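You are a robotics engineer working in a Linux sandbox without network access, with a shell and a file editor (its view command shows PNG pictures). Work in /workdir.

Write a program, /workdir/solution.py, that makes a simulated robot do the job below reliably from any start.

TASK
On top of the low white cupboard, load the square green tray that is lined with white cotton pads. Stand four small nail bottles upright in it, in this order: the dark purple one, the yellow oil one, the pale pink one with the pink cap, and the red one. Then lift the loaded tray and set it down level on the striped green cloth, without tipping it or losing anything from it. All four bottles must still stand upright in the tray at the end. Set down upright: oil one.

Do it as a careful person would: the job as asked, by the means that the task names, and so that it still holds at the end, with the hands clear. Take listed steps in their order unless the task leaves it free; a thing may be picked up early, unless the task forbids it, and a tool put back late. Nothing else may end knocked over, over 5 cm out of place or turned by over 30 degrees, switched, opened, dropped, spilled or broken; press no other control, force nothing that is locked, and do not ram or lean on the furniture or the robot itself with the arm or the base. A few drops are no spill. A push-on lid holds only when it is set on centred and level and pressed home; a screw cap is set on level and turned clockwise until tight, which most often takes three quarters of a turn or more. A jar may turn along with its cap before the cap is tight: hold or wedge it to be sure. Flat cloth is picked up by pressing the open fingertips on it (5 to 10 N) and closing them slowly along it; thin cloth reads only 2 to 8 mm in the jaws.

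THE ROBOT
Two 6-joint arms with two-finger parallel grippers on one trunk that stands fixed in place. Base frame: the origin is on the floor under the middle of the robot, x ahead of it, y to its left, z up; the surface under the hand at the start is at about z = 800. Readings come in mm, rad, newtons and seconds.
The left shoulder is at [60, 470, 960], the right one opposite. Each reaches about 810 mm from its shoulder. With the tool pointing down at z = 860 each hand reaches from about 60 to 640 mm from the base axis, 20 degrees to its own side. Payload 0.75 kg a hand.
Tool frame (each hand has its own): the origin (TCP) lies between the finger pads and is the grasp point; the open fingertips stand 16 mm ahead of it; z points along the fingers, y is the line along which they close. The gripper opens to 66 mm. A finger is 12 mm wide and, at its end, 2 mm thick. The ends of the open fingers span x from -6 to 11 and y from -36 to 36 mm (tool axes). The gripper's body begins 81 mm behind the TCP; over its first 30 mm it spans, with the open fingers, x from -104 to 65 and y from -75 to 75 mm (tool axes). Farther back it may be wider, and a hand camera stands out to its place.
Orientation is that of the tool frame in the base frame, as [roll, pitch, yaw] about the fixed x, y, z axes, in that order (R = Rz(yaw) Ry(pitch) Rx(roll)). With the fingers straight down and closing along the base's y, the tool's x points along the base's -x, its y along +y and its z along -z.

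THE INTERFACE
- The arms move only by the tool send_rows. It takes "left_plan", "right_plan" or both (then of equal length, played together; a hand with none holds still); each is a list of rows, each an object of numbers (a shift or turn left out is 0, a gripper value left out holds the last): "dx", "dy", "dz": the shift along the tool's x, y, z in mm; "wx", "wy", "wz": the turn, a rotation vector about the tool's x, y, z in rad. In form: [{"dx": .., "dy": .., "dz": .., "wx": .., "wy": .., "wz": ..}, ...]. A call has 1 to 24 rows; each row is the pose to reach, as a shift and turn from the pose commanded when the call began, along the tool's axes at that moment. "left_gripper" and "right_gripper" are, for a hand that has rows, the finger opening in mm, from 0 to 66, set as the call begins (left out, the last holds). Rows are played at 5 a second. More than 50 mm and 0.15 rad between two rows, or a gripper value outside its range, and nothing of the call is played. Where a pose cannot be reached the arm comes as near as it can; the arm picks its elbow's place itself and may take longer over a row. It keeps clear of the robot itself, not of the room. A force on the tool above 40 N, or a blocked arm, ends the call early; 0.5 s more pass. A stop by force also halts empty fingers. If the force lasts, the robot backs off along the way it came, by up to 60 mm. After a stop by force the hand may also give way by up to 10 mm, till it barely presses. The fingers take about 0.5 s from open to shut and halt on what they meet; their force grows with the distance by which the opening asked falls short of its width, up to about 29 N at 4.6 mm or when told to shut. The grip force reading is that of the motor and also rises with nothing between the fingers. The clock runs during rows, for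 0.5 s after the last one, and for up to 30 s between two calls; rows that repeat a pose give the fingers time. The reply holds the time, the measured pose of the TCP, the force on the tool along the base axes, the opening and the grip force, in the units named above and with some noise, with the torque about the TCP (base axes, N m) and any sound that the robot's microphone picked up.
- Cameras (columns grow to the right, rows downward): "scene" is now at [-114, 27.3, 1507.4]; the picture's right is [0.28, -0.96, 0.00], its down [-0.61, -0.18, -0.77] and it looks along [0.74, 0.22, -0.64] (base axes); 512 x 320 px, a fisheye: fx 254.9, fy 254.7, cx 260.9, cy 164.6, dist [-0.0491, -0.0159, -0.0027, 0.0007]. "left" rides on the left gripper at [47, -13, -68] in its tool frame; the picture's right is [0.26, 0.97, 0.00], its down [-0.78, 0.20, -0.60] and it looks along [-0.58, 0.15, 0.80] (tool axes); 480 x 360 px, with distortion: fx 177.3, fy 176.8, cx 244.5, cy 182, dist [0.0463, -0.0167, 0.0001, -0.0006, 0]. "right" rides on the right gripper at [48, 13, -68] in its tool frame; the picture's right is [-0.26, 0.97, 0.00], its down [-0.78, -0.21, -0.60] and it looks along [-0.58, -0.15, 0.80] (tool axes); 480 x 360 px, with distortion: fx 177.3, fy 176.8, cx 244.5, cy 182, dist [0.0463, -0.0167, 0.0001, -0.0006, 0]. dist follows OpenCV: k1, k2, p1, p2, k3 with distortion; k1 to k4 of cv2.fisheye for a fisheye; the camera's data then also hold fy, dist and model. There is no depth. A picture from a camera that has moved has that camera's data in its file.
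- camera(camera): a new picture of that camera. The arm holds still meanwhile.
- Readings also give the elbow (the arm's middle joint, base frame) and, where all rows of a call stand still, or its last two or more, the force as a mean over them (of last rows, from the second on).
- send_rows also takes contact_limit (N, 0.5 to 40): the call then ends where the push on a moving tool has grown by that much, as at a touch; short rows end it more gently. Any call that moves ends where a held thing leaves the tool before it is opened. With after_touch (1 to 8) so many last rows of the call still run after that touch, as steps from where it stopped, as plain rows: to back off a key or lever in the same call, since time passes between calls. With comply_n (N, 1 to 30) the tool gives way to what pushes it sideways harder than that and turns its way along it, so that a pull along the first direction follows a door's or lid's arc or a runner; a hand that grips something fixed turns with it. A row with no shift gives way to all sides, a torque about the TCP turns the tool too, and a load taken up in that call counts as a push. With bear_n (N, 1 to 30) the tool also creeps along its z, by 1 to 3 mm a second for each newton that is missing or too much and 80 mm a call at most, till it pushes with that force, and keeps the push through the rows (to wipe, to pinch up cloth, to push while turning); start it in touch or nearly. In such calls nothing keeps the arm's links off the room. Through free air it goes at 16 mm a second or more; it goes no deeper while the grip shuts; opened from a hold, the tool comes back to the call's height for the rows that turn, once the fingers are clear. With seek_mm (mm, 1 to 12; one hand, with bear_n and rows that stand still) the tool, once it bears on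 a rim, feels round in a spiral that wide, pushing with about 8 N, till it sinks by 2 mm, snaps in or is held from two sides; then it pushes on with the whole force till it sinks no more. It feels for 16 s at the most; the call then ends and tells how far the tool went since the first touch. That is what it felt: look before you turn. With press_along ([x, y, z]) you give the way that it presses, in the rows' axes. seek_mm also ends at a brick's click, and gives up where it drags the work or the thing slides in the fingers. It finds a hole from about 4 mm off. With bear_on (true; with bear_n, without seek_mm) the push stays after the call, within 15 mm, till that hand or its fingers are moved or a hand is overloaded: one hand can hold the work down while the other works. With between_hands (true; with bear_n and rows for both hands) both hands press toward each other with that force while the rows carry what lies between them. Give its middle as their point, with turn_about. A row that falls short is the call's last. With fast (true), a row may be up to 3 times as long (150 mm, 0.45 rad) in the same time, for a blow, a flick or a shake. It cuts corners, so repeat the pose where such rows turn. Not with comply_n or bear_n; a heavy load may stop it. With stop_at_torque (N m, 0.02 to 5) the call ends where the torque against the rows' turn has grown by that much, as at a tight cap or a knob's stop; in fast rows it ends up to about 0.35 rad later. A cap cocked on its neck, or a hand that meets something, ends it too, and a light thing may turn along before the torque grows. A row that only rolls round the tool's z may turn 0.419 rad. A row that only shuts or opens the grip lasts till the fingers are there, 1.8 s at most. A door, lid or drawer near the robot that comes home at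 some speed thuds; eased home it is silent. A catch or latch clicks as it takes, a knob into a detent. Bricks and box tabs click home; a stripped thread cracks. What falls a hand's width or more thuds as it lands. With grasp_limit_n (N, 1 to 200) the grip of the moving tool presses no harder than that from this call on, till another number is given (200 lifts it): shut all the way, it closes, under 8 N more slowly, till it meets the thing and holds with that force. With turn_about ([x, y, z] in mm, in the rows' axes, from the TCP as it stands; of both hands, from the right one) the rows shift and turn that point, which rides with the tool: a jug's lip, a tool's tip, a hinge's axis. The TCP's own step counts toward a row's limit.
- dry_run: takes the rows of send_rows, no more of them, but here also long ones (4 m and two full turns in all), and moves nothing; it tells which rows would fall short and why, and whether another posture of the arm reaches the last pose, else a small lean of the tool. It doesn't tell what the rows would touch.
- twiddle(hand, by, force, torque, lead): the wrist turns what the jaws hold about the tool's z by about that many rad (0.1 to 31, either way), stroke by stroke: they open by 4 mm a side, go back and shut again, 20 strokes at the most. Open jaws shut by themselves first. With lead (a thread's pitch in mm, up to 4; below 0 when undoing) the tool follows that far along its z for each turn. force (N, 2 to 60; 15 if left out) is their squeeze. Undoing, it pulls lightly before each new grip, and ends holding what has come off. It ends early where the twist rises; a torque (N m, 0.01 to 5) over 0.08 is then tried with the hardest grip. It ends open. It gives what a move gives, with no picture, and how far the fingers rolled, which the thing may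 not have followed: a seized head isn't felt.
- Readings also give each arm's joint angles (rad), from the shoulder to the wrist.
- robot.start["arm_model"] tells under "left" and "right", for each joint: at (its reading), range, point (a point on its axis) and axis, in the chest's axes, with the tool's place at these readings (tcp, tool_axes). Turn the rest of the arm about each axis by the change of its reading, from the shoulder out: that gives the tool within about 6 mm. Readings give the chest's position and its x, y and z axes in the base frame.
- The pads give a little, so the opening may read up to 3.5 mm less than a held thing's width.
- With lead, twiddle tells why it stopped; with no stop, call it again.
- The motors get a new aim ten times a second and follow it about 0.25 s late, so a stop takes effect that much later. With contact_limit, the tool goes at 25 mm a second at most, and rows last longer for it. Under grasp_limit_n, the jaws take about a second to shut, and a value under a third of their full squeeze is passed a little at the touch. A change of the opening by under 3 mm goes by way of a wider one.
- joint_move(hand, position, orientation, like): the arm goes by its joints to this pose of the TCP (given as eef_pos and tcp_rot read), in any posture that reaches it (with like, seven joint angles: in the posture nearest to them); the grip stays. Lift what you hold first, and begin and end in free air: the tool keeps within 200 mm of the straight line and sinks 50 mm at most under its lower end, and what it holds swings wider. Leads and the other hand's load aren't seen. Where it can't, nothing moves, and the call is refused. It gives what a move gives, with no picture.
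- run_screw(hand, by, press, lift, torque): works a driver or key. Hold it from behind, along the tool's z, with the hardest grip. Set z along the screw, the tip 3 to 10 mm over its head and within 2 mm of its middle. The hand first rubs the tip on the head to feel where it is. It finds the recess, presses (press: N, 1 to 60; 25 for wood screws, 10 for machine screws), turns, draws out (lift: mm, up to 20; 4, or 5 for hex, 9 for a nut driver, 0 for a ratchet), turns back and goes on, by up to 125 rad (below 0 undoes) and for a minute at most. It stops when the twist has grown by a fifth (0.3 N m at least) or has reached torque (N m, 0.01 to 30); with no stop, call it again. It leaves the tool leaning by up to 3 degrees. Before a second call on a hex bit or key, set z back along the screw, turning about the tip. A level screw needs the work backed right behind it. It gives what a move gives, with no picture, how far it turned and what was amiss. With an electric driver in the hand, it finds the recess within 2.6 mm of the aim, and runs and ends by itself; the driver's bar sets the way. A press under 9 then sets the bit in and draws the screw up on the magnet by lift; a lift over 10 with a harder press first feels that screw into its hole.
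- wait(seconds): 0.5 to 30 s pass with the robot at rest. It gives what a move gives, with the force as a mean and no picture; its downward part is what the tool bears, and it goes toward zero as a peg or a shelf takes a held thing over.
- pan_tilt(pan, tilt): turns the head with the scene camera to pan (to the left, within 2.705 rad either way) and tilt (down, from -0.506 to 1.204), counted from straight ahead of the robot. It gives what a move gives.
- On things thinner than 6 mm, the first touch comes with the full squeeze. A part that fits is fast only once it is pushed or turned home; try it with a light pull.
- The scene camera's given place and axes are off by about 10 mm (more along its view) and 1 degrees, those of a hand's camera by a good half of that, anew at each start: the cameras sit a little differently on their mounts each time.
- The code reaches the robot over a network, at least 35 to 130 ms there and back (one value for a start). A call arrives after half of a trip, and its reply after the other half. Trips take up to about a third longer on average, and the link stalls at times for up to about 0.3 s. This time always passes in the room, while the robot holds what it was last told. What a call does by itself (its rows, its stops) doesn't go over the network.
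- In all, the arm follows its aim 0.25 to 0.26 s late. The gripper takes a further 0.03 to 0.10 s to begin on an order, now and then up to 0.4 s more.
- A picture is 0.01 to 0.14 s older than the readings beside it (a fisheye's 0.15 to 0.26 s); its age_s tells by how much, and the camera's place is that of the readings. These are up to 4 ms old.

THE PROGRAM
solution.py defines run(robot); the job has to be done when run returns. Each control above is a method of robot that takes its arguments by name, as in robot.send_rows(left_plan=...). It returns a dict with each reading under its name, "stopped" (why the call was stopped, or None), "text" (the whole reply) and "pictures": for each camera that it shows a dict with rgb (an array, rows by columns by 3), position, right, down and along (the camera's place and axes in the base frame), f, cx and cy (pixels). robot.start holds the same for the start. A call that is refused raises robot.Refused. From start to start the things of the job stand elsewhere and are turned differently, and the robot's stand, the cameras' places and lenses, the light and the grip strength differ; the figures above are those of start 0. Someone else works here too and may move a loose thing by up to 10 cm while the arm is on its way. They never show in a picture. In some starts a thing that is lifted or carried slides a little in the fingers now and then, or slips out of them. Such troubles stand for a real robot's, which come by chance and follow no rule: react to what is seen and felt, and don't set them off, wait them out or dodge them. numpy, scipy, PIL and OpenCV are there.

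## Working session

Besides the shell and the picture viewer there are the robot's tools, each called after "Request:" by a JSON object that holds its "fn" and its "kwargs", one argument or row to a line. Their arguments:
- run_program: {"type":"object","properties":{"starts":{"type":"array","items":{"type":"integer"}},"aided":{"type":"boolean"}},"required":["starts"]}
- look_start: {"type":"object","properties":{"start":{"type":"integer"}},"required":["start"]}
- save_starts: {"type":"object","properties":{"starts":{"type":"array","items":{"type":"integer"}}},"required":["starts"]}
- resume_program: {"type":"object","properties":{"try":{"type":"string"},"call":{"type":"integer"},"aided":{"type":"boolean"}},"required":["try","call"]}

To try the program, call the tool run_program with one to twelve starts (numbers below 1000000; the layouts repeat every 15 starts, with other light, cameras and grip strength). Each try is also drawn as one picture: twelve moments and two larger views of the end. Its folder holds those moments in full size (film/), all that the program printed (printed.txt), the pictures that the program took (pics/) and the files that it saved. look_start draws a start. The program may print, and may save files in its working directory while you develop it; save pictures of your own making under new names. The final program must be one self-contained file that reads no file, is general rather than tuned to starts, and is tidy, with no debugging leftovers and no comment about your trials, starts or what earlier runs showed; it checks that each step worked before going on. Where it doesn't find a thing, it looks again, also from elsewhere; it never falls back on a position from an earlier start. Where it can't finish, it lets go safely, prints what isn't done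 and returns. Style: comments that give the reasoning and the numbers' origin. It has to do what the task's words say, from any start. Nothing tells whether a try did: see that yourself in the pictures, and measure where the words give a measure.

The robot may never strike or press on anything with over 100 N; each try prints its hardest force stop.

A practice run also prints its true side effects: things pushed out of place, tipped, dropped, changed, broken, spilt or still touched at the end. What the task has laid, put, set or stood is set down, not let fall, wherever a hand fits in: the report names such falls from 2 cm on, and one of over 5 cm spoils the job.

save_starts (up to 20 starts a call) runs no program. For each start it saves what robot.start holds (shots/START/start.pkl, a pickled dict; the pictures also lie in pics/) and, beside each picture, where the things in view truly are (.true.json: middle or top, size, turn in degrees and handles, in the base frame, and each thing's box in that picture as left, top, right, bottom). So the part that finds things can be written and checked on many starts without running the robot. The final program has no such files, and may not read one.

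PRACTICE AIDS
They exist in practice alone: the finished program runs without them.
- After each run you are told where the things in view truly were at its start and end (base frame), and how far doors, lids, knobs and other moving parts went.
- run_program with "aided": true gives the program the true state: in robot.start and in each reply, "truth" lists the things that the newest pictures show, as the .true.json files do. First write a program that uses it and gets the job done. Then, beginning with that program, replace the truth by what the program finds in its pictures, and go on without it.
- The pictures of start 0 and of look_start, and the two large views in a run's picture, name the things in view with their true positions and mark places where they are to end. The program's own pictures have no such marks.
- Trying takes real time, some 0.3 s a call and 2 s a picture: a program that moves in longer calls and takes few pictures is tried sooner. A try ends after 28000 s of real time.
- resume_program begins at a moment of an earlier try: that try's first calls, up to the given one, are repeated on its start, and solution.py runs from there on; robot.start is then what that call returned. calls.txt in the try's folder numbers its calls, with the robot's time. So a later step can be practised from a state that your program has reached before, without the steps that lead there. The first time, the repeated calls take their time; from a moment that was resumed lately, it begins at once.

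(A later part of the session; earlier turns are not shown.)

```bash
cd /workdir/dev && cat p3_view.py
```

```text
from p2_arm import *
#--
# ---------------------------------------------------------------- The hands' cameras

# A finger in the tool frame, with y counted from its inner face, as measured in the hand camera's pictures:
# the corners of its outline round the tip, and its sections at six heights.
FINGER = np.array([[15.6, 16.2, -15.0], [10.4, 0.0, 16.0], [0.0, 0.0, 16.0], [-14.5, 3.9, -25.0]])
FINGER_SECTIONS = [(16, (0, 10.4), (0, 2)), (-15, (-12, 16.5), (3, 17.5)), (-27, (-18, 18), (4, 22)),
                   (-42, (-26, 27), (5, 27)), (-55, (-25, 27), (6, 30)), (-70, (-21, 21), (7, 29))]
FINGER_HULL = np.array([[[x, y, z] for x in xs for y in ys] for z, xs, ys in FINGER_SECTIONS], float)
FINGER_END = np.array([5.2, 0.0, 16.0])     # the middle between the fingers' ends
# A hand camera is given as off by a good half of 10 mm and 1 degree.
MOUNT_SPREAD = np.array([7.0, 7.0, 7.0, 0.01, 0.01, 0.01])
# The hand is given as off by 2 to 6 degrees; this shares them out over the joints. The forearm's roll has the most play.
OFFSET_SPREAD = np.radians([1.5, 1.0, 1.0, 3.0, 1.2, 1.5])


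def sample(image, uv):
    if image.ndim == 3:
        return np.stack([sample(image[..., k], uv) for k in range(3)], -1)
    return map_coordinates(image, [uv[..., 1], uv[..., 0]], order=1, mode='nearest')


def normals(uv, ahead):
    """Unit vectors across the picture's lines from uv to ahead."""
    t = unit(ahead - uv)
    return np.stack([t[..., 1], -t[..., 0]], -1)


def fingers(points, width):
    """Points of one finger, placed on both at this opening."""
    one = points + [0, width / 2, 0]
    return one, one * [1, -1, 1]


def camera_axes(picture):
    return Rotation.from_matrix(np.c_[picture['right'], picture['down'], picture['along']]).as_matrix()


def balanced(rgb):
    """The picture scaled so that white is 1, 1, 1. The commonest tint of its brightest third is taken for the cupboard's."""
    soft = cv2.GaussianBlur(rgb, (0, 0), 2)[::3, ::3].reshape(-1, 3)
    light = soft.mean(1)
    bright = light >= np.percentile(light, 65)
    tint = soft[bright] / (light[bright, None] + 1e-3)
    white = np.median(tint, 0)
    for _ in range(3):
        near = np.linalg.norm(tint - white, axis=1) < 0.05
        white = np.median(tint[near], 0) if near.sum() > 20 else white
    return (rgb / (white * np.median(light[bright]) + 1e-3)).astype(np.float32)


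class View:
    """A picture from a hand's camera, with the place from which it was truly taken."""

    def __init__(self, picture, hand):
        self.picture, self.hand, self.q, self.width = picture, hand, hand.q.copy(), hand.width
        self.rgb = balanced(picture['rgb'].astype(np.float32))
        self.size = np.array(self.rgb.shape[1::-1])
        self.light = cv2.GaussianBlur(self.rgb.mean(2), (0, 0), 0.7)
        # How much each pixel is like a cap, from 0 to 1. Black: dark in red, but not the tray's dark green.
        # Pink: a little redder than green, but neither brown (lacking blue) nor the polish's red (lacking green).
        r, g, b = np.moveaxis(cv2.GaussianBlur(self.rgb, (0, 0), 0.6), -1, 0)
        self.black = np.clip(1 - np.maximum(r, 2 * g - r) / 0.7, 0, 1)
        self.pink = np.clip(np.minimum(r - g, 0.28 + 2 * (b - g)) / (r + g + 0.2), 0, 0.2) / 0.16 \
            * np.clip(4 * g / (r + 0.01) - 1, 0, 1)
        # The arm may have crept since its last readings; the camera's given place tells the joint angles of the moment.
        R = camera_axes(picture) @ hand.mount_R.T
        q = hand.chain.solve(np.array(picture['position']) - R @ hand.mount_p, R, hand.q)
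        if q is not None:
            self.q = q
        self.update()

    def update(self):
        """Takes the camera's place, and the part of the picture that the fingers leave free, from the calibration."""
        self.place, self.axes = self.hand.camera(self.q)
        free = np.ones(self.light.shape, np.uint8)
        for finger in fingers(FINGER_HULL, self.width):
            uv = np.clip(self.tool_pixels(finger), -3000, 3000).astype(np.int32)
            for k in range(len(uv) - 1):
                cv2.fillConvexPoly(free, cv2.convexHull(uv[k:k + 2].reshape(-1, 2)), 0)
        self.free = cv2.erode(free, np.ones((5, 5), np.uint8))

    def lens(self, points):
        """Pixels of points given in the camera's axes."""
        c, d = self.picture, self.picture['dist']
        x, y = np.moveaxis(points[..., :2] / np.maximum(points[..., 2:], 1.0), -1, 0)
        r2 = np.minimum(x * x + y * y, 3.2)     # the picture's corners; beyond them the polynomial folds back
        k = 1 + r2 * (d[0] + r2 * (d[1] + r2 * d[4]))
        u = x * k + 2 * d[2] * x * y + d[3] * (r2 + 2 * x * x)
        v = y * k + 2 * d[3] * x * y + d[2] * (r2 + 2 * y * y)
        return np.stack([c['f'] * u + c['cx'], c['fy'] * v + c['cy']], -1)

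    def pixels(self, points):
        return self.lens((points - self.place) @ self.axes)

    def tool_pixels(self, points, mount=None):
        """Pixels of points given in the tool frame."""
        p, R = self.hand.camera_on_tool(mount)
        return self.lens((points - p) @ R)

    def shows(self, uv):
        """Which pixels lie in the picture and off the fingers."""
        inside = ((uv > 2) & (uv < self.size - 3)).all(-1)
        i = np.clip(np.round(uv), 0, self.size - 1).astype(int)
        return inside & (self.free[i[..., 1], i[..., 0]] > 0)

    def behind(self, points, bottles):
        """Which points the bottles hide."""
        sight = points[:, None] + np.arange(3, 150, 5.0)[:, None] * unit(self.place - points)[:, None]
        return np.any([b.distance(sight).min(1) < 3 for b in bottles] + [np.zeros(len(points), bool)], 0)

    def teal(self, ground):
        """Green less red, and 0 on a ground with this much green over red, whether that is lit or shaded."""
        return cv2.GaussianBlur(self.rgb[..., 1] - ground * self.rgb[..., 0], (0, 0), 0.6)


def find_edges(image, uv, normal, span, rate):
    """Seeks, within span pixels along each normal, the best place where the image falls.
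    rate(before, fall, after) scores the places. Gives the pixels found and their scores."""
    s = np.arange(-span - 3, span + 3.01, 0.25)
    along = normal[:, ::-1] * [1, -1]
    line = uv[:, None] + s[:, None] * normal[:, None]
    profile = np.mean([sample(image, line + k * along[:, None]) for k in (-1, 0, 1)], 0)
    fall = -4 * gaussian_filter1d(profile, 2, axis=1, order=1)
    peak = (np.abs(s) <= span) & (fall >= np.roll(fall, 1, 1)) & (fall >= np.roll(fall, -1, 1))
    score = np.where(peak, rate(np.roll(profile, 10, 1), fall, np.roll(profile, -10, 1)), -1)
    row, i = np.arange(len(uv)), np.clip(score.argmax(1), 1, len(s) - 2)
    a, b, c = fall[row, i - 1], fall[row, i], fall[row, i + 1]
    at = s[i] + 0.25 * np.clip((a - c) / (2 * (a - 2 * b + c) - 1e-9), -1, 1)      # the top of a parabola
    return uv + at[:, None] * normal, score[row, i]


class Hand(Arm):
    """An arm with its camera."""

    def __init__(self, robot, side):
        super().__init__(robot, side)
        picture, (p, R) = robot.start['pictures'][side], self.pose()
        self.mount_p, self.mount_R = (picture['position'] - p) @ R, R.T @ camera_axes(picture)
        self.mount = np.zeros(6)        # the camera's true shift and turn from its given place on the tool
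        self.mount_seen = None          # what the fingers' outline says of that, and its weight

    def camera_on_tool(self, mount=None):
        mount = self.mount if mount is None else mount
        return self.mount_p + mount[:3], turn(mount[3:]) @ self.mount_R

    def camera(self, q, offset=None, mount=None):
        p, R = self.chain.pose(q + (self.offset if offset is None else offset))
        place, axes = self.camera_on_tool(mount)
        return p + R @ place, R @ axes

    def look(self):
        return View(self.robot.camera(camera=self.side)['pictures'][self.side], self)


def finger_outline(width):
    """Points on both fingers' outlines (tool frame), and the outline's direction at each."""
    points, tangents = [], []
    for sign, ends in zip((1, -1), fingers(FINGER, width)):
        for k, part in enumerate((np.linspace(0.1, 0.9, 14), np.linspace(0.3, 0.7, 5), np.linspace(0.1, 0.9, 14))):
            points.append(ends[k] + part[:, None] * (ends[k + 1] - ends[k]))
            tangents.append(np.tile(sign * unit(ends[k + 1] - ends[k]), (len(part), 1)))
    return np.vstack(points), np.vstack(tangents)


def fit_mount(hand, views):
    """Finds where the camera truly sits from the outline of the black fingertips. True if it did."""
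    def outward(view, points, tangents, mount):
        uv = view.tool_pixels(points, mount)
        return uv, -normals(uv, view.tool_pixels(points + 0.1 * tangents, mount))

    # First roughly: of all shifts within three times the spread, the one with dark inside the outline and light outside.
    shifts = np.stack(np.meshgrid(*[np.arange(-21, 22, 2.0)] * 3), -1).reshape(-1, 1, 3)
    score = 0
    for view in views:
        points, tangents = (a[::2] for a in finger_outline(view.width))
        _, normal = outward(view, points, tangents, np.zeros(6))
        uv = view.tool_pixels(points - shifts, np.zeros(6))
        image = np.minimum(cv2.GaussianBlur(view.light, (0, 0), 2), 0.6)
        score = score + (sample(image, uv + 3 * normal) - sample(image, uv - 3 * normal)).sum(1)
    mount = np.r_[shifts[score.argmax(), 0], 0, 0, 0]
    for span in (8, 4, 2):
        found = []
        for view in views:
            points, tangents = finger_outline(view.width)
            uv, normal = outward(view, points, tangents, mount)
            uv, score = find_edges(-view.light, uv, normal, span, lambda a, fall, b: fall * (a > -0.4))
            ok = score > 0.05
            found.append((view, points[ok], uv[ok], normal[ok]))

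        def misses(x):
            return np.concatenate([((v.tool_pixels(p, x) - uv) * n).sum(1) for v, p, uv, n in found] + [0.5 * x / MOUNT_SPREAD])
        fit = least_squares(misses, mount, loss='soft_l1', f_scale=0.4, x_scale=MOUNT_SPREAD)
        mount = fit.x
    if (np.abs(fit.fun[:-6]) < 0.8).sum() < 0.6 * len(views) * len(finger_outline(0)[0]):
        return False
    hand.mount = mount
    # The errors are alike all along an edge, so each counts as a whole pixel, though they scatter by a tenth.
    hand.mount_seen = mount, np.linalg.cholesky(fit.jac.T @ fit.jac).T
    return True


# ---------------------------------------------------------------- The tray and the cloth

# The tray is 130 x 130 x 12 mm, with walls 3 mm thick and its padded floor 2 mm up. Its pose is that of its underside's middle.
TRAY_HALF, TRAY_HIGH, TRAY_FLOOR = 65.0, 12.0, 2.0
WALL = TRAY_HALF - 1.5          # from the tray's middle to a wall's
SIDES = np.array([[1.0, 0, 0], [0, 1.0, 0], [-1.0, 0, 0], [0, -1.0, 0]])
# The cloth is 200 x 200 x 5 mm, and between its stripes a fifth greener than red.
CLOTH_HALF, CLOTH_HIGH, CLOTH_GREEN = 100.0, 5.0, 1.2
# Things are sought all over the level that the right hand reaches, on a grid of 3 mm: about a pixel from afar.
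MAP_STEP = 3.0
MAP_X, MAP_Y = np.arange(150, 760, MAP_STEP), np.arange(-600, 400, MAP_STEP)


def corners(tray):
    return [tray[0] + TRAY_HALF * tray[1] @ (n + np.cross(UP, n)) for n in SIDES]


def off_middle(points, square):
    """How far the points are from the middle of the tray or cloth, along the farther of its two axes."""
    return np.abs((points - square[0]) @ square[1])[..., :2].max(-1)


def tray_outline(eye):
    """Points on the tray's outline (tray frame), and their walls: a wall's foot where its outer face shows, else its top."""
    s = np.linspace(-60, 60, 40)[:, None]
    points = [TRAY_HALF * n + s * np.cross(UP, n) + UP * (0 if eye @ n > TRAY_HALF else TRAY_HIGH) for n in SIDES]
    return np.vstack(points), np.repeat(np.arange(4), len(s))


class TrayFit:
    """The tray's pose, fitted from p, R to its green outline in the views.
    spans: how many pixels each round seeks the edges; spread: how far the tray may be shifted and turned;
    ground: green over red of what lies round it. good: edges were found both ways; sure: on three walls or more."""

    def __init__(self, views, p, R, spans=(8, 4, 2.5), spread=(20, 20, 2, 0.01, 0.01, 0.1), ground=1.0, bottles=()):
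        self.p, self.R, self.good, self.sure = p, R, False, False
        x = np.zeros(6)

        def misses(x):
            return np.concatenate([((v.pixels(p + x[:3] + points @ (turn(x[3:]) @ R).T) - uv) * n).sum(1)
                                   for v, points, uv, n in self.edges])
        for span in spans:
            self.edges, walls, expected = [], [], 0
            for view in views:
                points, wall = tray_outline(self.R.T @ (view.place - self.p))
                world = self.p + points @ self.R.T
                uv = view.pixels(world)
                normal = normals(uv, view.pixels(world + np.cross(UP, SIDES[wall]) @ self.R.T))
                normal *= np.sign(((view.pixels(world + SIDES[wall] @ self.R.T) - uv) * normal).sum(1))[:, None]
                # The robot is black: where the picture is, the other arm hides the tray.
                shown = view.shows(uv) & ~view.behind(world, bottles) & (sample(view.light, uv + 3 * normal) > 0.2)
                uv, score = find_edges(view.teal(ground), uv, normal, span, lambda a, fall, b: fall - 0.3 * np.abs(b))
                ok = shown & (score > 0.012) & view.shows(uv) & (sample(view.light, uv + 3 * normal) > 0.2)
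                self.edges.append((view, points[ok], uv[ok], normal[ok]))
                walls, expected = np.r_[walls, wall[ok]], expected + shown.sum()
            if len(walls) < 12:
                return
            x = robust_fit(misses, x, np.array(spread, float), span / 6)
            self.p, self.R = p + x[:3], turn(x[3:]) @ R
        close = np.abs(misses(x)) < 1.0
        parts = np.split(close, np.cumsum([len(e[1]) for e in self.edges]))
        self.edges = [(e[0], *(a[ok] for a in e[1:])) for e, ok in zip(self.edges, parts)]
        counts = np.bincount(walls[close].astype(int), minlength=4)
        self.good = min(counts[::2].sum(), counts[1::2].sum()) >= 10 and close.sum() >= 0.5 * expected
        self.sure = self.good and np.sort(counts)[1] >= 8 and close.sum() >= 0.6 * expected


def level_grid(xs, ys, z):
    return np.stack(np.meshgrid(xs, ys, [z], indexing='ij'), -1)[:, :, 0]


def from_above(views, z, value):
    """Maps value(rgb) on the level z; near and steep views count most. Gives the map and where any view shows it."""
    grid, total, weight = level_grid(MAP_X, MAP_Y, z), 0, 0
    for view in views:
        uv = view.pixels(grid).astype(np.float32)
        rgb = cv2.remap(cv2.GaussianBlur(view.rgb, (0, 0), 0.8), uv[..., 0], uv[..., 1], cv2.INTER_LINEAR)
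        away = np.linalg.norm(grid - view.place, axis=-1)
        w = view.shows(uv) * (view.place[2] - z) / away ** 3 * (away < 6 * (view.place[2] - z))
        total, weight = total + w * value(rgb), weight + w
    return (total / (weight + 1e-12)).astype(np.float32), (weight > 0).astype(np.float32)


def tealness(rgb):
    """How much greener than red, up to the tray's 0.2; nothing where blue is lacking too, as in leaf green."""
    r, g, b = np.moveaxis(rgb, -1, 0)
    return np.clip(np.minimum(g - r, 1.5 * (b - r)) / (g + r + 0.15), 0, 0.2)


def match(image, seen, pattern, half, least_seen):
    """Finds a square pattern(u, v) -> (value, weight) in a map, by correlation over the part that is seen.
    Gives the correlation, the place and the turn."""
    steps = int(half * 1.42 / MAP_STEP)
    x, y = np.meshgrid(*[np.arange(-steps, steps + 1) * MAP_STEP] * 2, indexing='ij')
    best = -1, None, None
    for a in np.radians(np.arange(0, 90, 5)):
        u, v = np.abs(x * np.cos(a) + y * np.sin(a)), np.abs(y * np.cos(a) - x * np.sin(a))
        value, weight = map(np.float32, pattern(u, v))
        weight /= weight.sum()

        def mean(picture, kernel):
            return cv2.filter2D(picture * seen, -1, kernel * weight, borderType=cv2.BORDER_CONSTANT)
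        n = np.maximum(mean(1, 1), 1e-3)
        mi, mv = mean(image, 1) / n, mean(1, value) / n
        spread = (np.maximum(mean(image * image, 1) / n - mi * mi, 0) + 1e-4) \
            * (np.maximum(mean(1, value * value) / n - mv * mv, 0) + 1e-3)
        score = (mean(image, value) / n - mi * mv) / np.sqrt(spread) * n ** 0.3 * (n > least_seen)
        i, j = np.unravel_index(score.argmax(), score.shape)
        if score[i, j] > best[0]:
            best = score[i, j], np.array([MAP_X[i], MAP_Y[j], 0]), a
    return best


def tray_pattern(u, v):
    """A green frame and cross round four white pads of 50 mm, on a ground that isn't green. The pads lie a few mm askew."""
    far, near = np.maximum(u, v), np.minimum(u, v)
    return (far < 67) & ((far > 55) | (near < 5)), (far < 78) & ~((near > 4) & (near < 11) & (far < 55))


def seek_tray(views, table):
    """The tray's rough pose, or None. Bottles in it spoil the pattern, so a weak match will do; TrayFit has the last word."""
    score, p, a = match(*from_above(views, table + TRAY_HIGH / 2, tealness), tray_pattern, 78, 0.3)
    return (p + table * UP, yawed(a)) if score > 0.35 else None


def cloth_pattern(u, v):
    """A greenish square on a ground that isn't; only its border counts, as the tray may stand on it."""
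    far = np.maximum(u, v)
    return far < CLOTH_HALF, (far > CLOTH_HALF - 45) & (far < CLOTH_HALF + 15)


def seek_cloth(views, table, tray):
    """The cloth's pose, or None. Its stripes are made to count no more than the pale green between them."""
    image, seen = from_above(views, table + 3, lambda rgb: np.minimum(tealness(rgb), 0.05) * 4)
    seen *= off_middle(level_grid(MAP_X, MAP_Y, table), tray) > TRAY_HALF + 6
    score, p, a = match(image, seen, cloth_pattern, CLOTH_HALF + 15, 0.4)
    return (p + table * UP, yawed(a)) if score > 0.5 else None


def calibrate(hands, fits, table):
    """Finds the joints' offsets and the cameras' mounts under which the tray lies still and level in all the fits.
    Gives the tray's pose, and for each fit its edges' mean miss in pixels."""
    start = [np.r_[h.offset, h.mount] for h in hands] + [fits[-1].p[:2], [table, bearing(fits[-1].R[:, 0])]]
    scale = np.r_[np.tile(np.r_[OFFSET_SPREAD, MOUNT_SPREAD], len(hands)), 5, 5, 5, 0.02]

    def misses(x):
        out = []
        for fit in fits:
            view, points, uv, normal = fit.edges[0]
            k = 12 * hands.index(view.hand)
            place, axes = view.hand.camera(view.q, x[k:k + 6], x[k + 6:k + 12])
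            R = yawed(x[-1] + np.round((bearing(fit.R[:, 0]) - x[-1]) / (np.pi / 2)) * np.pi / 2)
            seen = view.lens((points[::3] @ R.T + x[-4:-1] - place) @ axes)
            out.append(((seen - uv[::3]) * normal[::3]).sum(1))
        for hand, own in zip(hands, x[:-4].reshape(-1, 12)):
            out += [own[:6] / OFFSET_SPREAD, hand.mount_seen[1] @ (own[6:] - hand.mount_seen[0])]
        return np.concatenate(out + [[(x[-2] - table) / 4]])       # the cupboard's height is known to some 4 mm
    best = least_squares(misses, np.concatenate(start), x_scale=scale, loss='soft_l1', f_scale=2.0, max_nfev=20)
    for hand, own in zip(hands, best.x[:-4].reshape(-1, 12)):
        hand.offset, hand.mount = own[:6], own[6:]
    ends = np.cumsum([len(f.edges[0][1][::3]) for f in fits])
    return (best.x[-4:-1], yawed(best.x[-1])), [np.abs(part).mean() for part in np.split(best.fun, ends)[:-1]]


class Pinch:
    """The tray as the fingers hold it by a wall. The camera rides with them, so the green cross on the tray's floor
    stays where it is in its pictures unless the tray moves in the fingers."""

    def __init__(self, view, tray, bottles):
        p, R = view.hand.pose()
        self.p, self.R, self.squeeze = (tray[0] - p) @ R, R.T @ tray[1], view.hand.squeeze
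        s = np.arange(-57, 58, 2.0)
        floor = tray[0] + level_grid(s, s, TRAY_FLOOR).reshape(-1, 3) @ tray[1].T
        self.floor = (floor[view.shows(view.pixels(floor)) & ~view.behind(floor, bottles)] - p) @ R
        self.patterns = [self.pattern(view, image, np.zeros(6)) for image in self.images(view)]

    @staticmethod
    def images(view):
        """Green against red, as the camera gives them, blurred without the fingers; the coarsest blur spans 10 degrees of sag."""
        r, g, _ = np.moveaxis(cv2.GaussianBlur(view.picture['rgb'].astype(np.float32), (0, 0), 1.5), -1, 0)
        green, free = np.clip((g - r) / (g + r + 10), -0.08, 0.2), view.free.astype(np.float32)
        return [cv2.GaussianBlur(green * free, (0, 0), k) / (cv2.GaussianBlur(free, (0, 0), k) + 1e-3) for k in (12, 6, 3)]

    def pattern(self, view, image, x):
        """The floor's green, with the tray shifted and turned by x about the fingers' end."""
        green = sample(image, view.tool_pixels(FINGER_END + x[:3] + (self.floor - FINGER_END) @ turn(x[3:]).T))
        return (green - green.mean()) / (green.std() + 1e-6)

    def sag(self, view):
        """How far the tray has turned about its wall since the fingers shut; that is the way its weight pulls."""
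        x, spread = np.zeros(6), np.array([1, 0.2, 1, 0.1, 0.003, 0.003])
        for image, pattern in zip(self.images(view), self.patterns):
            x = robust_fit(lambda x: self.pattern(view, image, x) - pattern, x, spread, 0.5)
        return abs(x[3])
```

```bash
cd /workdir/dev && cat p4_find.py p5_plan.py
```

```text
from p3_view import *
#--
# ---------------------------------------------------------------- The bottles

# All four bottles have one shape: a round body, a neck, and a tall cap that tapers (heights over the foot, and radii).
BODY_RADIUS, BODY_HIGH, CAP_RADIUS, CAP_MIDDLE, CAP_TOP = 15.0, 33.0, 9.5, 55.0, 75.0
CAP_PROFILE = [35.5, 47.0, 73.3, CAP_TOP], [9.3, 9.35, 7.7, 6.8]
CAP_TAPER = 0.125               # by the profile, the cap is so much thinner for each mm up
# The liquids' colours, as the angle of (red less green, blue less green). The fourth bottle is told by its pink cap.
LIQUID_HUE, PINK_HUE = {'purple': 0.65, 'oil': -1.3, 'red': 0.0}, 0.8
FALLEN_TILT = 0.65              # beyond this its weight lies outside its foot
# How far a fit may shift and turn a guess: three lengths and three angles.
STANDING, FALLEN = (15, 15, 1.5, 0.01, 0.01, 0.01), (15, 15, 6, 0.12, 0.12, 0.2)


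class Bottle:
    """A bottle by the middle of its foot and the direction of its cap."""

    def __init__(self, kind, foot, axis=UP):
        self.kind, self.foot, self.axis = kind, np.asarray(foot, float), unit(axis)
        self.support = 0.0      # how many edges in the pictures bear it out

    def at(self, height):
        return self.foot + np.multiply.outer(height, self.axis)

    def tilt(self):
        return float(np.arccos(np.clip(self.axis[2], -1, 1)))

    def fallen(self):
        return self.tilt() > FALLEN_TILT

    def rests(self, table):
        """Whether it is neither sunk into the cupboard nor afloat: it may stand in the tray on the cloth, or lie on another."""
        return -6 < self.points()[:, 2].min() - table < (35 if self.fallen() else 15)

    def varied(self, shift, w=(0, 0, 0)):
        """Shifted, and turned about the middle of the cap."""
        axis = turn(w) @ self.axis
        return Bottle(self.kind, self.at(CAP_MIDDLE) + shift - CAP_MIDDLE * axis, axis)

    def placed(self, p, R):
        """The bottle, given in the frame p, R, in the base frame."""
        return Bottle(self.kind, p + R @ self.foot, R @ self.axis)

    def seen_from(self, p, R):
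        """The bottle in the frame p, R."""
        return Bottle(self.kind, (self.foot - p) @ R, self.axis @ R)

    def points(self):
        """Four rings on its surface."""
        rings = (BODY_RADIUS, 0), (BODY_RADIUS, BODY_HIGH), (CAP_RADIUS, CAP_MIDDLE), (CAP_RADIUS, CAP_TOP)
        points = [r * heading(a) + h * UP for a in np.arange(12) * np.pi / 6 for r, h in rings]
        return self.foot + points @ levelling(UP, self.axis).T

    def distance(self, points, parts=((BODY_RADIUS, BODY_HIGH), (CAP_RADIUS, CAP_TOP))):
        """From each point to the bottle, taken as two cylinders; below 0 inside."""
        d = points - self.foot
        h = d @ self.axis
        r = np.sqrt(np.maximum((d * d).sum(-1) - h * h, 0))
        gaps = [(r - radius, np.maximum(h - high, -h)) for radius, high in parts]
        return np.min([np.hypot(np.maximum(a, 0), np.maximum(b, 0)) + np.minimum(np.maximum(a, b), 0) for a, b in gaps], 0)

    def hides(self, points, eye):
        """Which points of its cap the body hides."""
        sight = points[:, None] + np.arange(2, 40, 3.0)[:, None] * unit(eye - points)[:, None]
        return self.distance(sight, [(BODY_RADIUS, BODY_HIGH)]).min(1) < 0

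    def outline(self, eye):
        """Points on the cap's outline as seen from eye, 9 on each side and 5 on each end, and the outward direction at each."""
        side = unit(np.cross(self.axis, eye - self.foot))
        near, high = np.cross(side, self.axis), (eye - self.foot) @ self.axis
        h = np.linspace(38, 71, 9)
        r = np.interp(h, *CAP_PROFILE)[:, None]
        points, outward = [self.at(h) + r * side, self.at(h) - r * side], [np.tile(side, (9, 1)), np.tile(-side, (9, 1))]
        a = np.linspace(-0.8, 0.8, 5)[:, None]
        for end, sign in ((0, -1), (-1, 1)):
            h, r = CAP_PROFILE[0][end], CAP_PROFILE[1][end]
            ring = np.sin(a) * side + np.cos(a) * near * (-sign if high > h else sign)
            points.append(self.at(h) + r * ring)
            out = np.cross(np.cross(self.axis, ring), unit(points[-1] - eye))
            outward.append(unit(out * np.sign(out @ self.axis)[:, None] * sign))
        return np.vstack(points), np.vstack(outward)

    def hue(self, views):
        """The liquid's colour in the views: its hue and its strength."""
        total, n = np.zeros(3), 0
        for view in views:
            side = unit(np.cross(self.axis, view.place - self.foot))
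            near = np.cross(side, self.axis)
            if self.fallen():
                points = self.at(np.arange(4.0, 25, 4))[:, None] + np.outer([-9, -3, 3, 9], side)
            else:       # from above, the liquid shows through the shoulder, over the label
                arc = [11 * (np.cos(a) * near + np.sin(a) * side) for a in np.linspace(-1.1, 1.1, 5)]
                points = self.at(np.array([21.0, 24.0, 27.0]))[:, None] + arc
            uv = view.pixels(points).reshape(-1, 2)
            uv = uv[view.shows(uv)]
            total, n = total + sample(view.rgb, uv).sum(0), n + len(uv)
        r, g, b = total / max(n, 1)
        return np.arctan2(b - g, r - g), np.hypot(b - g, r - g) / (r + g + b + 0.1)

    def right_colour(self, views):
        """The pink one is pale, cap and all. The others have some colour, and are nearer to their own hue than to another's."""
        hue, strength = self.hue(views)
        if self.kind == 'pink':
            caps = [(view, view.pixels(self.at(np.linspace(42, 68, 5)))) for view in views]
            black = np.concatenate([sample(view.black, uv)[view.shows(uv)] for view, uv in caps])
            return strength < 0.1 and (black < 0.6).sum() >= len(black) / 2
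        off = {kind: abs(wrap(hue - own)) for kind, own in LIQUID_HUE.items()}
        return strength > 0.04 and min(off, key=off.get) == self.kind and off[self.kind] < 0.7


def fit_cap(views, guess, spread=STANDING, axes=np.eye(3), others=()):
    """Fits the cap's outline, which is much plainer than the glass's. spread: how far the guess may be shifted along,
    and turned about, the axes. Gives the bottle and the views that agree with it."""
    x, spread, bottle = np.zeros(6), np.array(spread, float), guess
    for reach in (6.0, 3.0, 1.5):       # how many mm each round seeks the edges
        found = []
        for view in views:
            points, outward = bottle.outline(view.place)
            uv = view.pixels(points)
            step = view.pixels(points + outward) - uv
            scale, normal = np.median(np.linalg.norm(step, axis=1)), unit(step)
            shown = view.shows(uv) & ~bottle.hides(points, view.place) & ~view.behind(points, others)
            if shown.sum() < 10:
                continue
            # The pink cap's pale top counts as much as its side, and so does the side that the fingers shade black.
            image = np.maximum(np.minimum(1.4 * view.pink, 1), view.black) if guess.kind == 'pink' else view.black
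            blends = sample(image, uv + 3 * normal) > 0.62      # against a deep shadow no edge can be asked for
            span = max(reach * scale, 1.5)
            uv, score = find_edges(image, uv, normal, span, lambda a, fall, b: fall * (a > 0.4) * (a - b > 0.15))
            shown &= (score > 0.04) | ~blends
            found.append((view, shown & (score > 0.04), uv, normal, shown, scale))
        if sum(f[1].sum() for f in found) < 8:
            return guess, []

        def misses(x):
            varied = guess.varied(axes @ x[:3], axes @ x[3:])
            return [((v.pixels(varied.outline(v.place)[0]) - uv) * n).sum(1)[ok] for v, ok, uv, n, *_ in found]
        x = robust_fit(lambda x: np.concatenate(misses(x)), x, spread, reach / 2)
        bottle = guess.varied(axes @ x[:3], axes @ x[3:])
    # A view agrees if most of what it shows of the outline is met within 0.75 mm or a good pixel, on both sides and on an end.
    agree = []
    for (view, ok, _, _, shown, scale), miss in zip(found, misses(x)):
        close = np.zeros(len(ok), bool)
        close[ok] = np.abs(miss) < max(1.3, 0.75 * scale)
        met, asked = np.add.reduceat([close, shown], [0, 9, 18, 23], axis=1, dtype=int)
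        if met.sum() >= max(0.6 * asked.sum(), 8) and (met[:2] >= np.minimum(asked[:2] // 2, 3)).all() and met[2:].max() >= 3:
            agree.append(view)
            bottle.support += np.exp(-miss ** 2).sum()
    return bottle, agree


def cap_scores(views, kind, feet, axis):
    """For each of feet: how much the views show a cap there, and none beside it or past its ends. Far views count less."""
    total, count, middle = 0, 0, feet + CAP_MIDDLE * axis
    for view in views:
        sight = unit(view.place - middle)
        side = unit(np.cross(axis, sight))
        up = np.cross(sight, side)
        # Half the cap's length as seen: its ends are discs, which add to it when seen from above.
        half = 19.8 * (up @ axis)[..., None] * up + 8 * np.abs(sight @ axis)[..., None] * up
        image = view.pink if kind == 'pink' else view.black

        def at(offset):
            uv = view.pixels(middle + offset).astype(np.float32)
            return cv2.remap(image, uv[..., 0], uv[..., 1], cv2.INTER_LINEAR), view.shows(uv)
        inside, shown = zip(*map(at, (half - 4 * up, 4 * up - half, 5 * side, -5 * side)))
        outside = [value * seen for value, seen in map(at, (half + 4 * up, -4 * up - half, 14 * side, -14 * side))]
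        shown = np.all(shown, 0) * 250 / np.maximum(np.linalg.norm(middle - view.place, axis=-1), 250)
        total = total + shown * np.clip((np.min(inside, 0) + np.mean(inside, 0)) / 2 - np.mean(outside, 0), 0, 1)
        count = count + shown
    return (total / (count + 0.5)).astype(np.float32)


def attitudes(rests, step):
    """Each (height of the foot, rise of the axis), turned all round in steps of so many degrees."""
    return [(height, np.cos(rise) * heading(a) + np.sin(rise) * UP)
            for height, rise in rests for a in np.radians(np.arange(0, 360, step))]


UPRIGHT = [(0.0, UP)]
FLAT = attitudes([(BODY_RADIUS, 0.0)], 15)
# On the tray's wall a bottle can rest with its cap, its shoulder or its foot, or lean against it.
PROPPED = attitudes([(16, 0.14), (15, 0.36), (27, -0.26)], 15) + attitudes([(7, 1.15)], 30)


def guess_bottles(views, kind, table, near=None, radius=40, ways=UPRIGHT, others=()):
    """Places of a bottle with the right colour, the likeliest first: anywhere, or with its cap within radius of near."""
    xs, ys = (MAP_X, MAP_Y) if near is None else (c + np.arange(-radius, radius + 1, MAP_STEP) for c in near[:2])
    grid, guesses = level_grid(xs, ys, table), []
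    for height, axis in ways:
        feet = grid + height * UP - CAP_MIDDLE * axis * [1, 1, 0]
        score = cap_scores(views, kind, feet, axis)
        peaks = (score == cv2.dilate(score, np.ones((7, 7), np.uint8))) & (score > 0.12)
        guesses += [(s, Bottle(kind, foot, axis)) for s, foot in zip(score[peaks], feet[peaks])]
    for _, guess in sorted(guesses, key=lambda g: -g[0])[:60 * len(ways)]:
        inside = guess.at(np.array([BODY_HIGH / 2, CAP_MIDDLE]))
        if all(b.distance(inside).min() > 0 for b in others) and guess.right_colour(views):
            yield guess


def seek_bottle(views, kind, table, near=None, radius=40, ways=UPRIGHT, others=()):
    """Of the guesses that two views agree on (or the only one), the best borne out; else None."""
    found = []
    for guess in islice(guess_bottles(views, kind, table, near, radius, ways, others), 6 if ways is UPRIGHT else 24):
        bottle, agree = fit_cap(views, guess, STANDING if guess.tilt() == 0 else FALLEN, others=others)
        if len(agree) >= min(2, len(views)) and bottle.rests(table) and bottle.right_colour(agree):
            # The pink cap looks much the same from either end; the body's faint pink tells which way it lies.
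            hue, strength = bottle.hue(agree)
            pinkish = min(strength, 0.025) * np.cos(hue - PINK_HUE) if kind == 'pink' else 0
            found.append((bottle.support * (1 + 15 * pinkish), bottle))
    return max(found, key=lambda f: f[0])[1] if found else None
from p4_find import *
#--
# ---------------------------------------------------------------- Plans for the right hand

PAD = np.array([5.0, 0.0, 11.0])    # the middle of the fingertips' pads, tool frame
GRIP_HEIGHT = 60.0      # on the cap; the fingers then stay over the neighbours' bodies
CARRY = 22.0            # a carried bottle's foot clears the tray's walls by 10 mm, and it would not fall far
SLACK = 24.0            # nearer to the stretched arm, the joints' friction reads as a force that stops the move
ROOM = 12.0             # twice what the soft arm may stray from its way
LEG = 40.0              # a bottle is carried so far between two checks of the grip
# Openings: round a cap of 19 mm with room for error, just free of it between its neighbours, and astride a wall of 3 mm.
OPEN_PICK, OPEN_PLACE, OPEN_WALL, OPEN_WIDE = 46.0, 32.0, 13.0, 66.0
RAISE_LEAN = np.radians(36)     # standing a bottle up turns the hand by 90 degrees, so it has to lean the other way first
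MOST_TURN = np.radians(25)      # the tray is squared to the cloth, but stays under the 30 degrees that count as turned
SAG = np.radians(1.0)           # the pads give about so much under the loaded tray


def hand_points(width):
    """Points on the right hand's fingers, rail, camera and bracket (tool frame), from the given sizes and the pictures."""
    sections = [a + t * (b - a) for a, b in zip(FINGER_HULL, FINGER_HULL[1:]) for t in (0, 1 / 3, 2 / 3)]
    finger = np.array([c[k] + t * (c[k + 2] - c[k]) for c in sections for k in (0, 1) for t in np.linspace(0, 1, 4)])
    rail = [[x, y, z] for x in (-21, 0, 21) for y in np.linspace(-75, 75, 13) for z in (-72, -95)]
    camera = [[x, y, z] for x, z in ((41, -73), (54, -64), (60, -72), (65, -81)) for y in (3, 15, 27)]
    bracket = [[x, y, z] for x, z in ((-55, -105), (-80, -105), (-104, -105), (-104, -135)) for y in (-25, 0, 25)]
    return np.vstack([*fingers(finger, width), rail, camera, bracket])


HAND = {width: hand_points(width) for width in (OPEN_PICK, OPEN_PLACE, OPEN_WALL)}


def grip_height(held):
    """How high over its foot the pads hold a bottle given in the tool frame."""
    return (PAD - held.foot) @ held.axis


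def gripped(bottle):
    """The bottle (tool frame) as the shut fingers hold it: in their middle plane."""
    height, axis = grip_height(bottle), unit(bottle.axis * [1, 0, 1])
    return Bottle(bottle.kind, bottle.at(height) * [1, 0, 1] - height * axis, axis)


class Block:
    """A square obstacle, by the pose of its underside's middle, half its side and its height."""

    def __init__(self, square, half, high):
        self.square, self.half, self.top = square, half, square[0][2] + high

    def distance(self, points):
        return np.maximum(off_middle(points, self.square) - self.half, points[..., 2] - self.top)


def room(points, others):
    """The least distance from points to the other bottles or blocks."""
    return min([b.distance(points).min() for b in others] + [100.0])


def rim_distance(points, tray):
    """The least distance from points to the tray's walls."""
    return np.maximum(np.abs(off_middle(points, tray) - WALL) - 1.5, points[:, 2] - tray[0][2] - TRAY_HIGH).min()


def merit(free):
    """What so much room is worth, in mm: more than ROOM nothing more, the last few millimetres much.
    The plans weigh each radian of an awkward pose against a few mm of it."""
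    return min(free, ROOM) - 3 * max(5 - free, 0)


def plan_pick(chain, bottle, others):
    """The best way to take a standing bottle by its cap. The hand leans as little as lets it reach,
    but by 18 degrees, so that its camera sees the cap from the side. Gives (merit, p, R) or None."""
    cap, options = bottle.at(GRIP_HEIGHT), []
    for swing in np.radians([0, 12, -12, 24, -24, 36, -36, 50, -50]):
        for lean in np.radians(np.arange(18, 71, 2)):
            R = pointing(bearing(cap - chain.shoulder) + swing, lean)
            p = cap - R @ PAD
            if chain.slack(p + CARRY * UP, R) >= SLACK:
                options.append((merit(room(p + HAND[OPEN_PICK] @ R.T, others)) - 3 * abs(swing) - 12 * lean, p, R))
                break
    return max(options, key=lambda o: o[0], default=None)


def plan_place(chain, held, R, spot, others):
    """The best way to stand the held bottle on spot, turning only about the vertical. Gives (merit, p, R) or None."""
    R, options = levelling(R @ held.axis, UP) @ R, []
    radial = bearing(spot - chain.shoulder) - bearing(np.cross(R[:, 1], UP))
    for swing in np.radians([0, 15, -15, 30, -30, 45, -45, 60, -60]):
        turned = yawed(radial + swing) @ R
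        p = spot - turned @ held.foot
        if chain.slack(p + CARRY * UP, turned) >= SLACK:
            options.append((merit(room(p + HAND[OPEN_PLACE] @ turned.T, others)) - 4 * abs(swing), p, turned))
    return max(options, key=lambda o: o[0], default=None)


def plan_spots(chain, waiting, spots, loaded):
    """Of all ways to share out the free spots, takes the one that leaves the hand the most room
    and the bottles the freest ways. Gives the first waiting bottle's spot."""
    def total(order):
        value, placed = 0, list(loaded)
        for k, (bottle, spot) in enumerate(zip(waiting, order)):
            others = placed + waiting[k + 1:]
            pick = plan_pick(chain, bottle, others)
            if pick:
                place = plan_place(chain, bottle.seen_from(*pick[1:]), pick[2], spot, others)
                way = np.linspace(bottle.foot, spot, 20) + CARRY * UP
                value += pick[0] + (place[0] if place else -100) + 0.3 * min(room(way, others), 35)
            placed.append(Bottle(bottle.kind, spot))
        return value
    return max(permutations(spots, min(len(waiting), len(spots))), key=total)[0]


def plan_carry(chain, held, start, goal, others):
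    """The shortest low way for the held bottle round the others, straight or by one corner.
    Gives its poses, at most LEG apart, or None."""
    (p0, R0), (p1, R1) = start, goal
    a, b, w = p0 + R0 @ held.foot, p1 + R1 @ held.foot, turn_of(R1 @ R0.T)
    points = np.vstack([HAND[OPEN_PLACE], held.points()])
    need = min(ROOM, room(p0 + points @ R0.T, others) - 1, room(p1 + points @ R1.T, others) - 1)

    def length(corner):
        return np.linalg.norm(corner - a) + np.linalg.norm(corner - b)

    def poses(corner, step):
        marks = [0, np.linalg.norm(corner - a), length(corner)]
        for begin, end in zip(marks, marks[1:]):
            for s in np.linspace(begin, end, int((end - begin) / step) + 2)[1:]:
                R = turn(w * s / (marks[2] + 1e-6)) @ R0
                yield np.array([np.interp(s, marks, k) for k in zip(a, corner, b)]) - R @ held.foot, R
    # No corner lies far ahead of or behind the ends: other things stand at the back, and in front is the cupboard's edge.
    steps = np.arange(-192, 193, 16.0)
    ways = (a + b) / 2 + level_grid(steps[np.abs(steps) < abs(a[0] - b[0]) / 2 + 45], steps, 0).reshape(-1, 3)
    for corner in sorted(ways, key=lambda c: length(c) + 0.01 * np.linalg.norm(2 * c - a - b)):
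        if all(chain.slack(p, R) >= SLACK - 8 and room(p + points @ R.T, others) >= need for p, R in poses(corner, 8)):
            return list(poses(corner, LEG)) if length(corner) > LEG else [goal]
    return None


def rights(held):
    """Whether a bottle held so (tool frame) can be stood up: it is held by the middle of its cap,
    and the hand will then lean by 56 degrees at most, with its camera underneath as always."""
    return held.axis[0] < 0 and held.axis[2] < -0.55 and abs(grip_height(held) - GRIP_HEIGHT) < 5


def fallen_grasps(chain, bottle, obstacles, tray, floor):
    """Ways to take a fallen bottle by its cap or its body, the best first, as (opening, p, R)."""
    level, options = unit(bottle.axis * [1, 1, 0]), []
    pitches, rolls = np.radians(np.arange(-48, 49, 12)), np.radians(np.arange(-45, 46, 9))
    for sign, skew, pitch, roll in product((1, -1), (0, 0.4, -0.4), pitches, rolls):
        R = yawed(skew) @ turn(roll * level) @ pointing(bearing(sign * level), pitch)
        for height, width in ((GRIP_HEIGHT, OPEN_PLACE), (CAP_TOP - 7, OPEN_PLACE), (BODY_HIGH / 2, OPEN_PICK)):
            p = bottle.at(height) - R @ PAD
            if chain.slack(p + 60 * UP, R) < SLACK:
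                continue
            rise = max(floor + 3 - (p + HAND[width] @ R.T)[:, 2].min(), 0)      # keeps the lower finger off the floor
            p[2] += rise
            cloud = np.vstack([p + (HAND[width] - [0, 0, k]) @ R.T for k in (0, 25)])
            free = min(room(cloud, obstacles), 3 * rim_distance(cloud, tray))       # grazing the tray does no harm
            if rise < 5 and free > 1:
                cost = 15 * abs(skew) + 5 * abs(roll) + 2 * abs(pitch) + rise + 0.1 * abs(height - GRIP_HEIGHT)
                options.append((merit(free) - cost + 8 * rights(bottle.seen_from(p, R)), width, p, R))
    return [option[1:] for option in sorted(options, key=lambda o: -o[0])]


def plan_beds(hand, kind, places, obstacles, cloth):
    """Ways to lay a bottle down so that it can then be stood up, the best first: with its cap to the side or towards
    the arm, with room to spare should it roll, and best on the cloth, where it hardly does."""
    beds = []
    for place, swing in product(places, np.radians([90, -90, 115, -115, 135, -135])):
        axis = heading(bearing(place - hand.chain.shoulder) + swing)
        bed = Bottle(kind, place + BODY_RADIUS * UP - BODY_HIGH / 2 * axis, axis)
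        R = pointing(bearing(axis), -RAISE_LEAN)
        p = bed.at(GRIP_HEIGHT) - R @ PAD
        points = np.vstack([bed.points(), p + HAND[OPEN_PLACE] @ R.T])
        free = min(room(points, obstacles), hand.chain.slack(p + 60 * UP, R) - SLACK)
        if free > 2 * ROOM and can_lift(hand, p, R):
            beds.append((min(free, 50) - 3 * abs(swing) - 0.1 * off_middle(place, cloth), bed))
    return [bed for _, bed in sorted(beds, key=lambda b: -b[0])]


def can_lift(hand, p, R):
    """Whether the hand easily takes this pose, and also one from which what it holds passes over the caps."""
    return hand.chain.slack(p, R) > SLACK and all(hand.posture(p + z * UP, R) is not None for z in (0, 90))


def plan_rescue(hand, bottle, grasps, spots, beds, obstacles):
    """The first of the grasps from which a fallen bottle can be stood on one of spots, or else laid as one of beds.
    Gives (opening, the grasp, the pose at the end) or None."""
    def ends(held, R):
        if rights(held):
            yield from (plan[1:] for plan in (plan_place(hand.chain, held, R, spot, obstacles) for spot in spots) if plan)
        axis = R @ held.axis
        for bed in beds:
            turned = yawed(bearing(bed.axis) - bearing(axis)) @ levelling(axis, unit(axis * [1, 1, 0])) @ R
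            yield bed.foot - turned @ held.foot, turned
    for width, p, R in grasps:
        if can_lift(hand, p, R):
            for there, turned in ends(gripped(bottle.seen_from(p, R)), R):
                if room(there + HAND[width] @ turned.T, obstacles) > ROOM and can_lift(hand, there, turned):
                    return width, (p, R), (there, turned)
    return None


def tray_spots(tray, wall):
    """Four places on the pads, alike on both sides of the grip so that the tray hangs level.
    The two by the wall that will be gripped stand back and apart, which leaves room for the inner finger."""
    out, along = SIDES[wall], np.cross(UP, SIDES[wall])
    return [tray[0] + tray[1] @ (v * out + s * u * along + TRAY_FLOOR * UP) for v, u in ((-36, 32), (15, 39)) for s in (1, -1)]


def plan_tray(hand, tray, goal, by, bottles):
    """The best grip on the middle of a wall, fingers down, with which the hand can bring the tray to goal and turn it so far.
    Without bottles, it reckons with them on their spots. Gives (wall, p, R) or None."""
    options = []
    for wall, sign, shift in product(range(4), (1, -1), (0, 3, -3, 6, -6, 10, -10)):
        out = tray[1] @ SIDES[wall]
        along = np.cross(UP, out)
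        R = turn(SAG * along) @ pointing(bearing(sign * along), 0)
        p = tray[0] + WALL * out + shift * along + TRAY_FLOOR * UP - R @ FINGER_END
        ends = [(p + 60 * UP, R), (goal + yawed(by) @ (p - tray[0]), yawed(by) @ R)]
        slack = min(hand.chain.slack(*end) for end in ends)
        roll = max(abs(wrap(bearing(-axes[:, 0]) - bearing(place - hand.chain.shoulder))) for place, axes in ends)
        free = room(p + HAND[OPEN_WALL] @ R.T, bottles or [Bottle('', spot) for spot in tray_spots(tray, wall)])
        if slack >= SLACK / 2:
            options.append((merit(free) - 0.25 * abs(shift) - roll + 0.05 * min(slack, 90), ends, (wall, p, R)))
    for _, ends, plan in sorted(options, key=lambda o: -o[0]):
        if all(hand.posture(*end) is not None for end in ends):
            return plan
    return None
```

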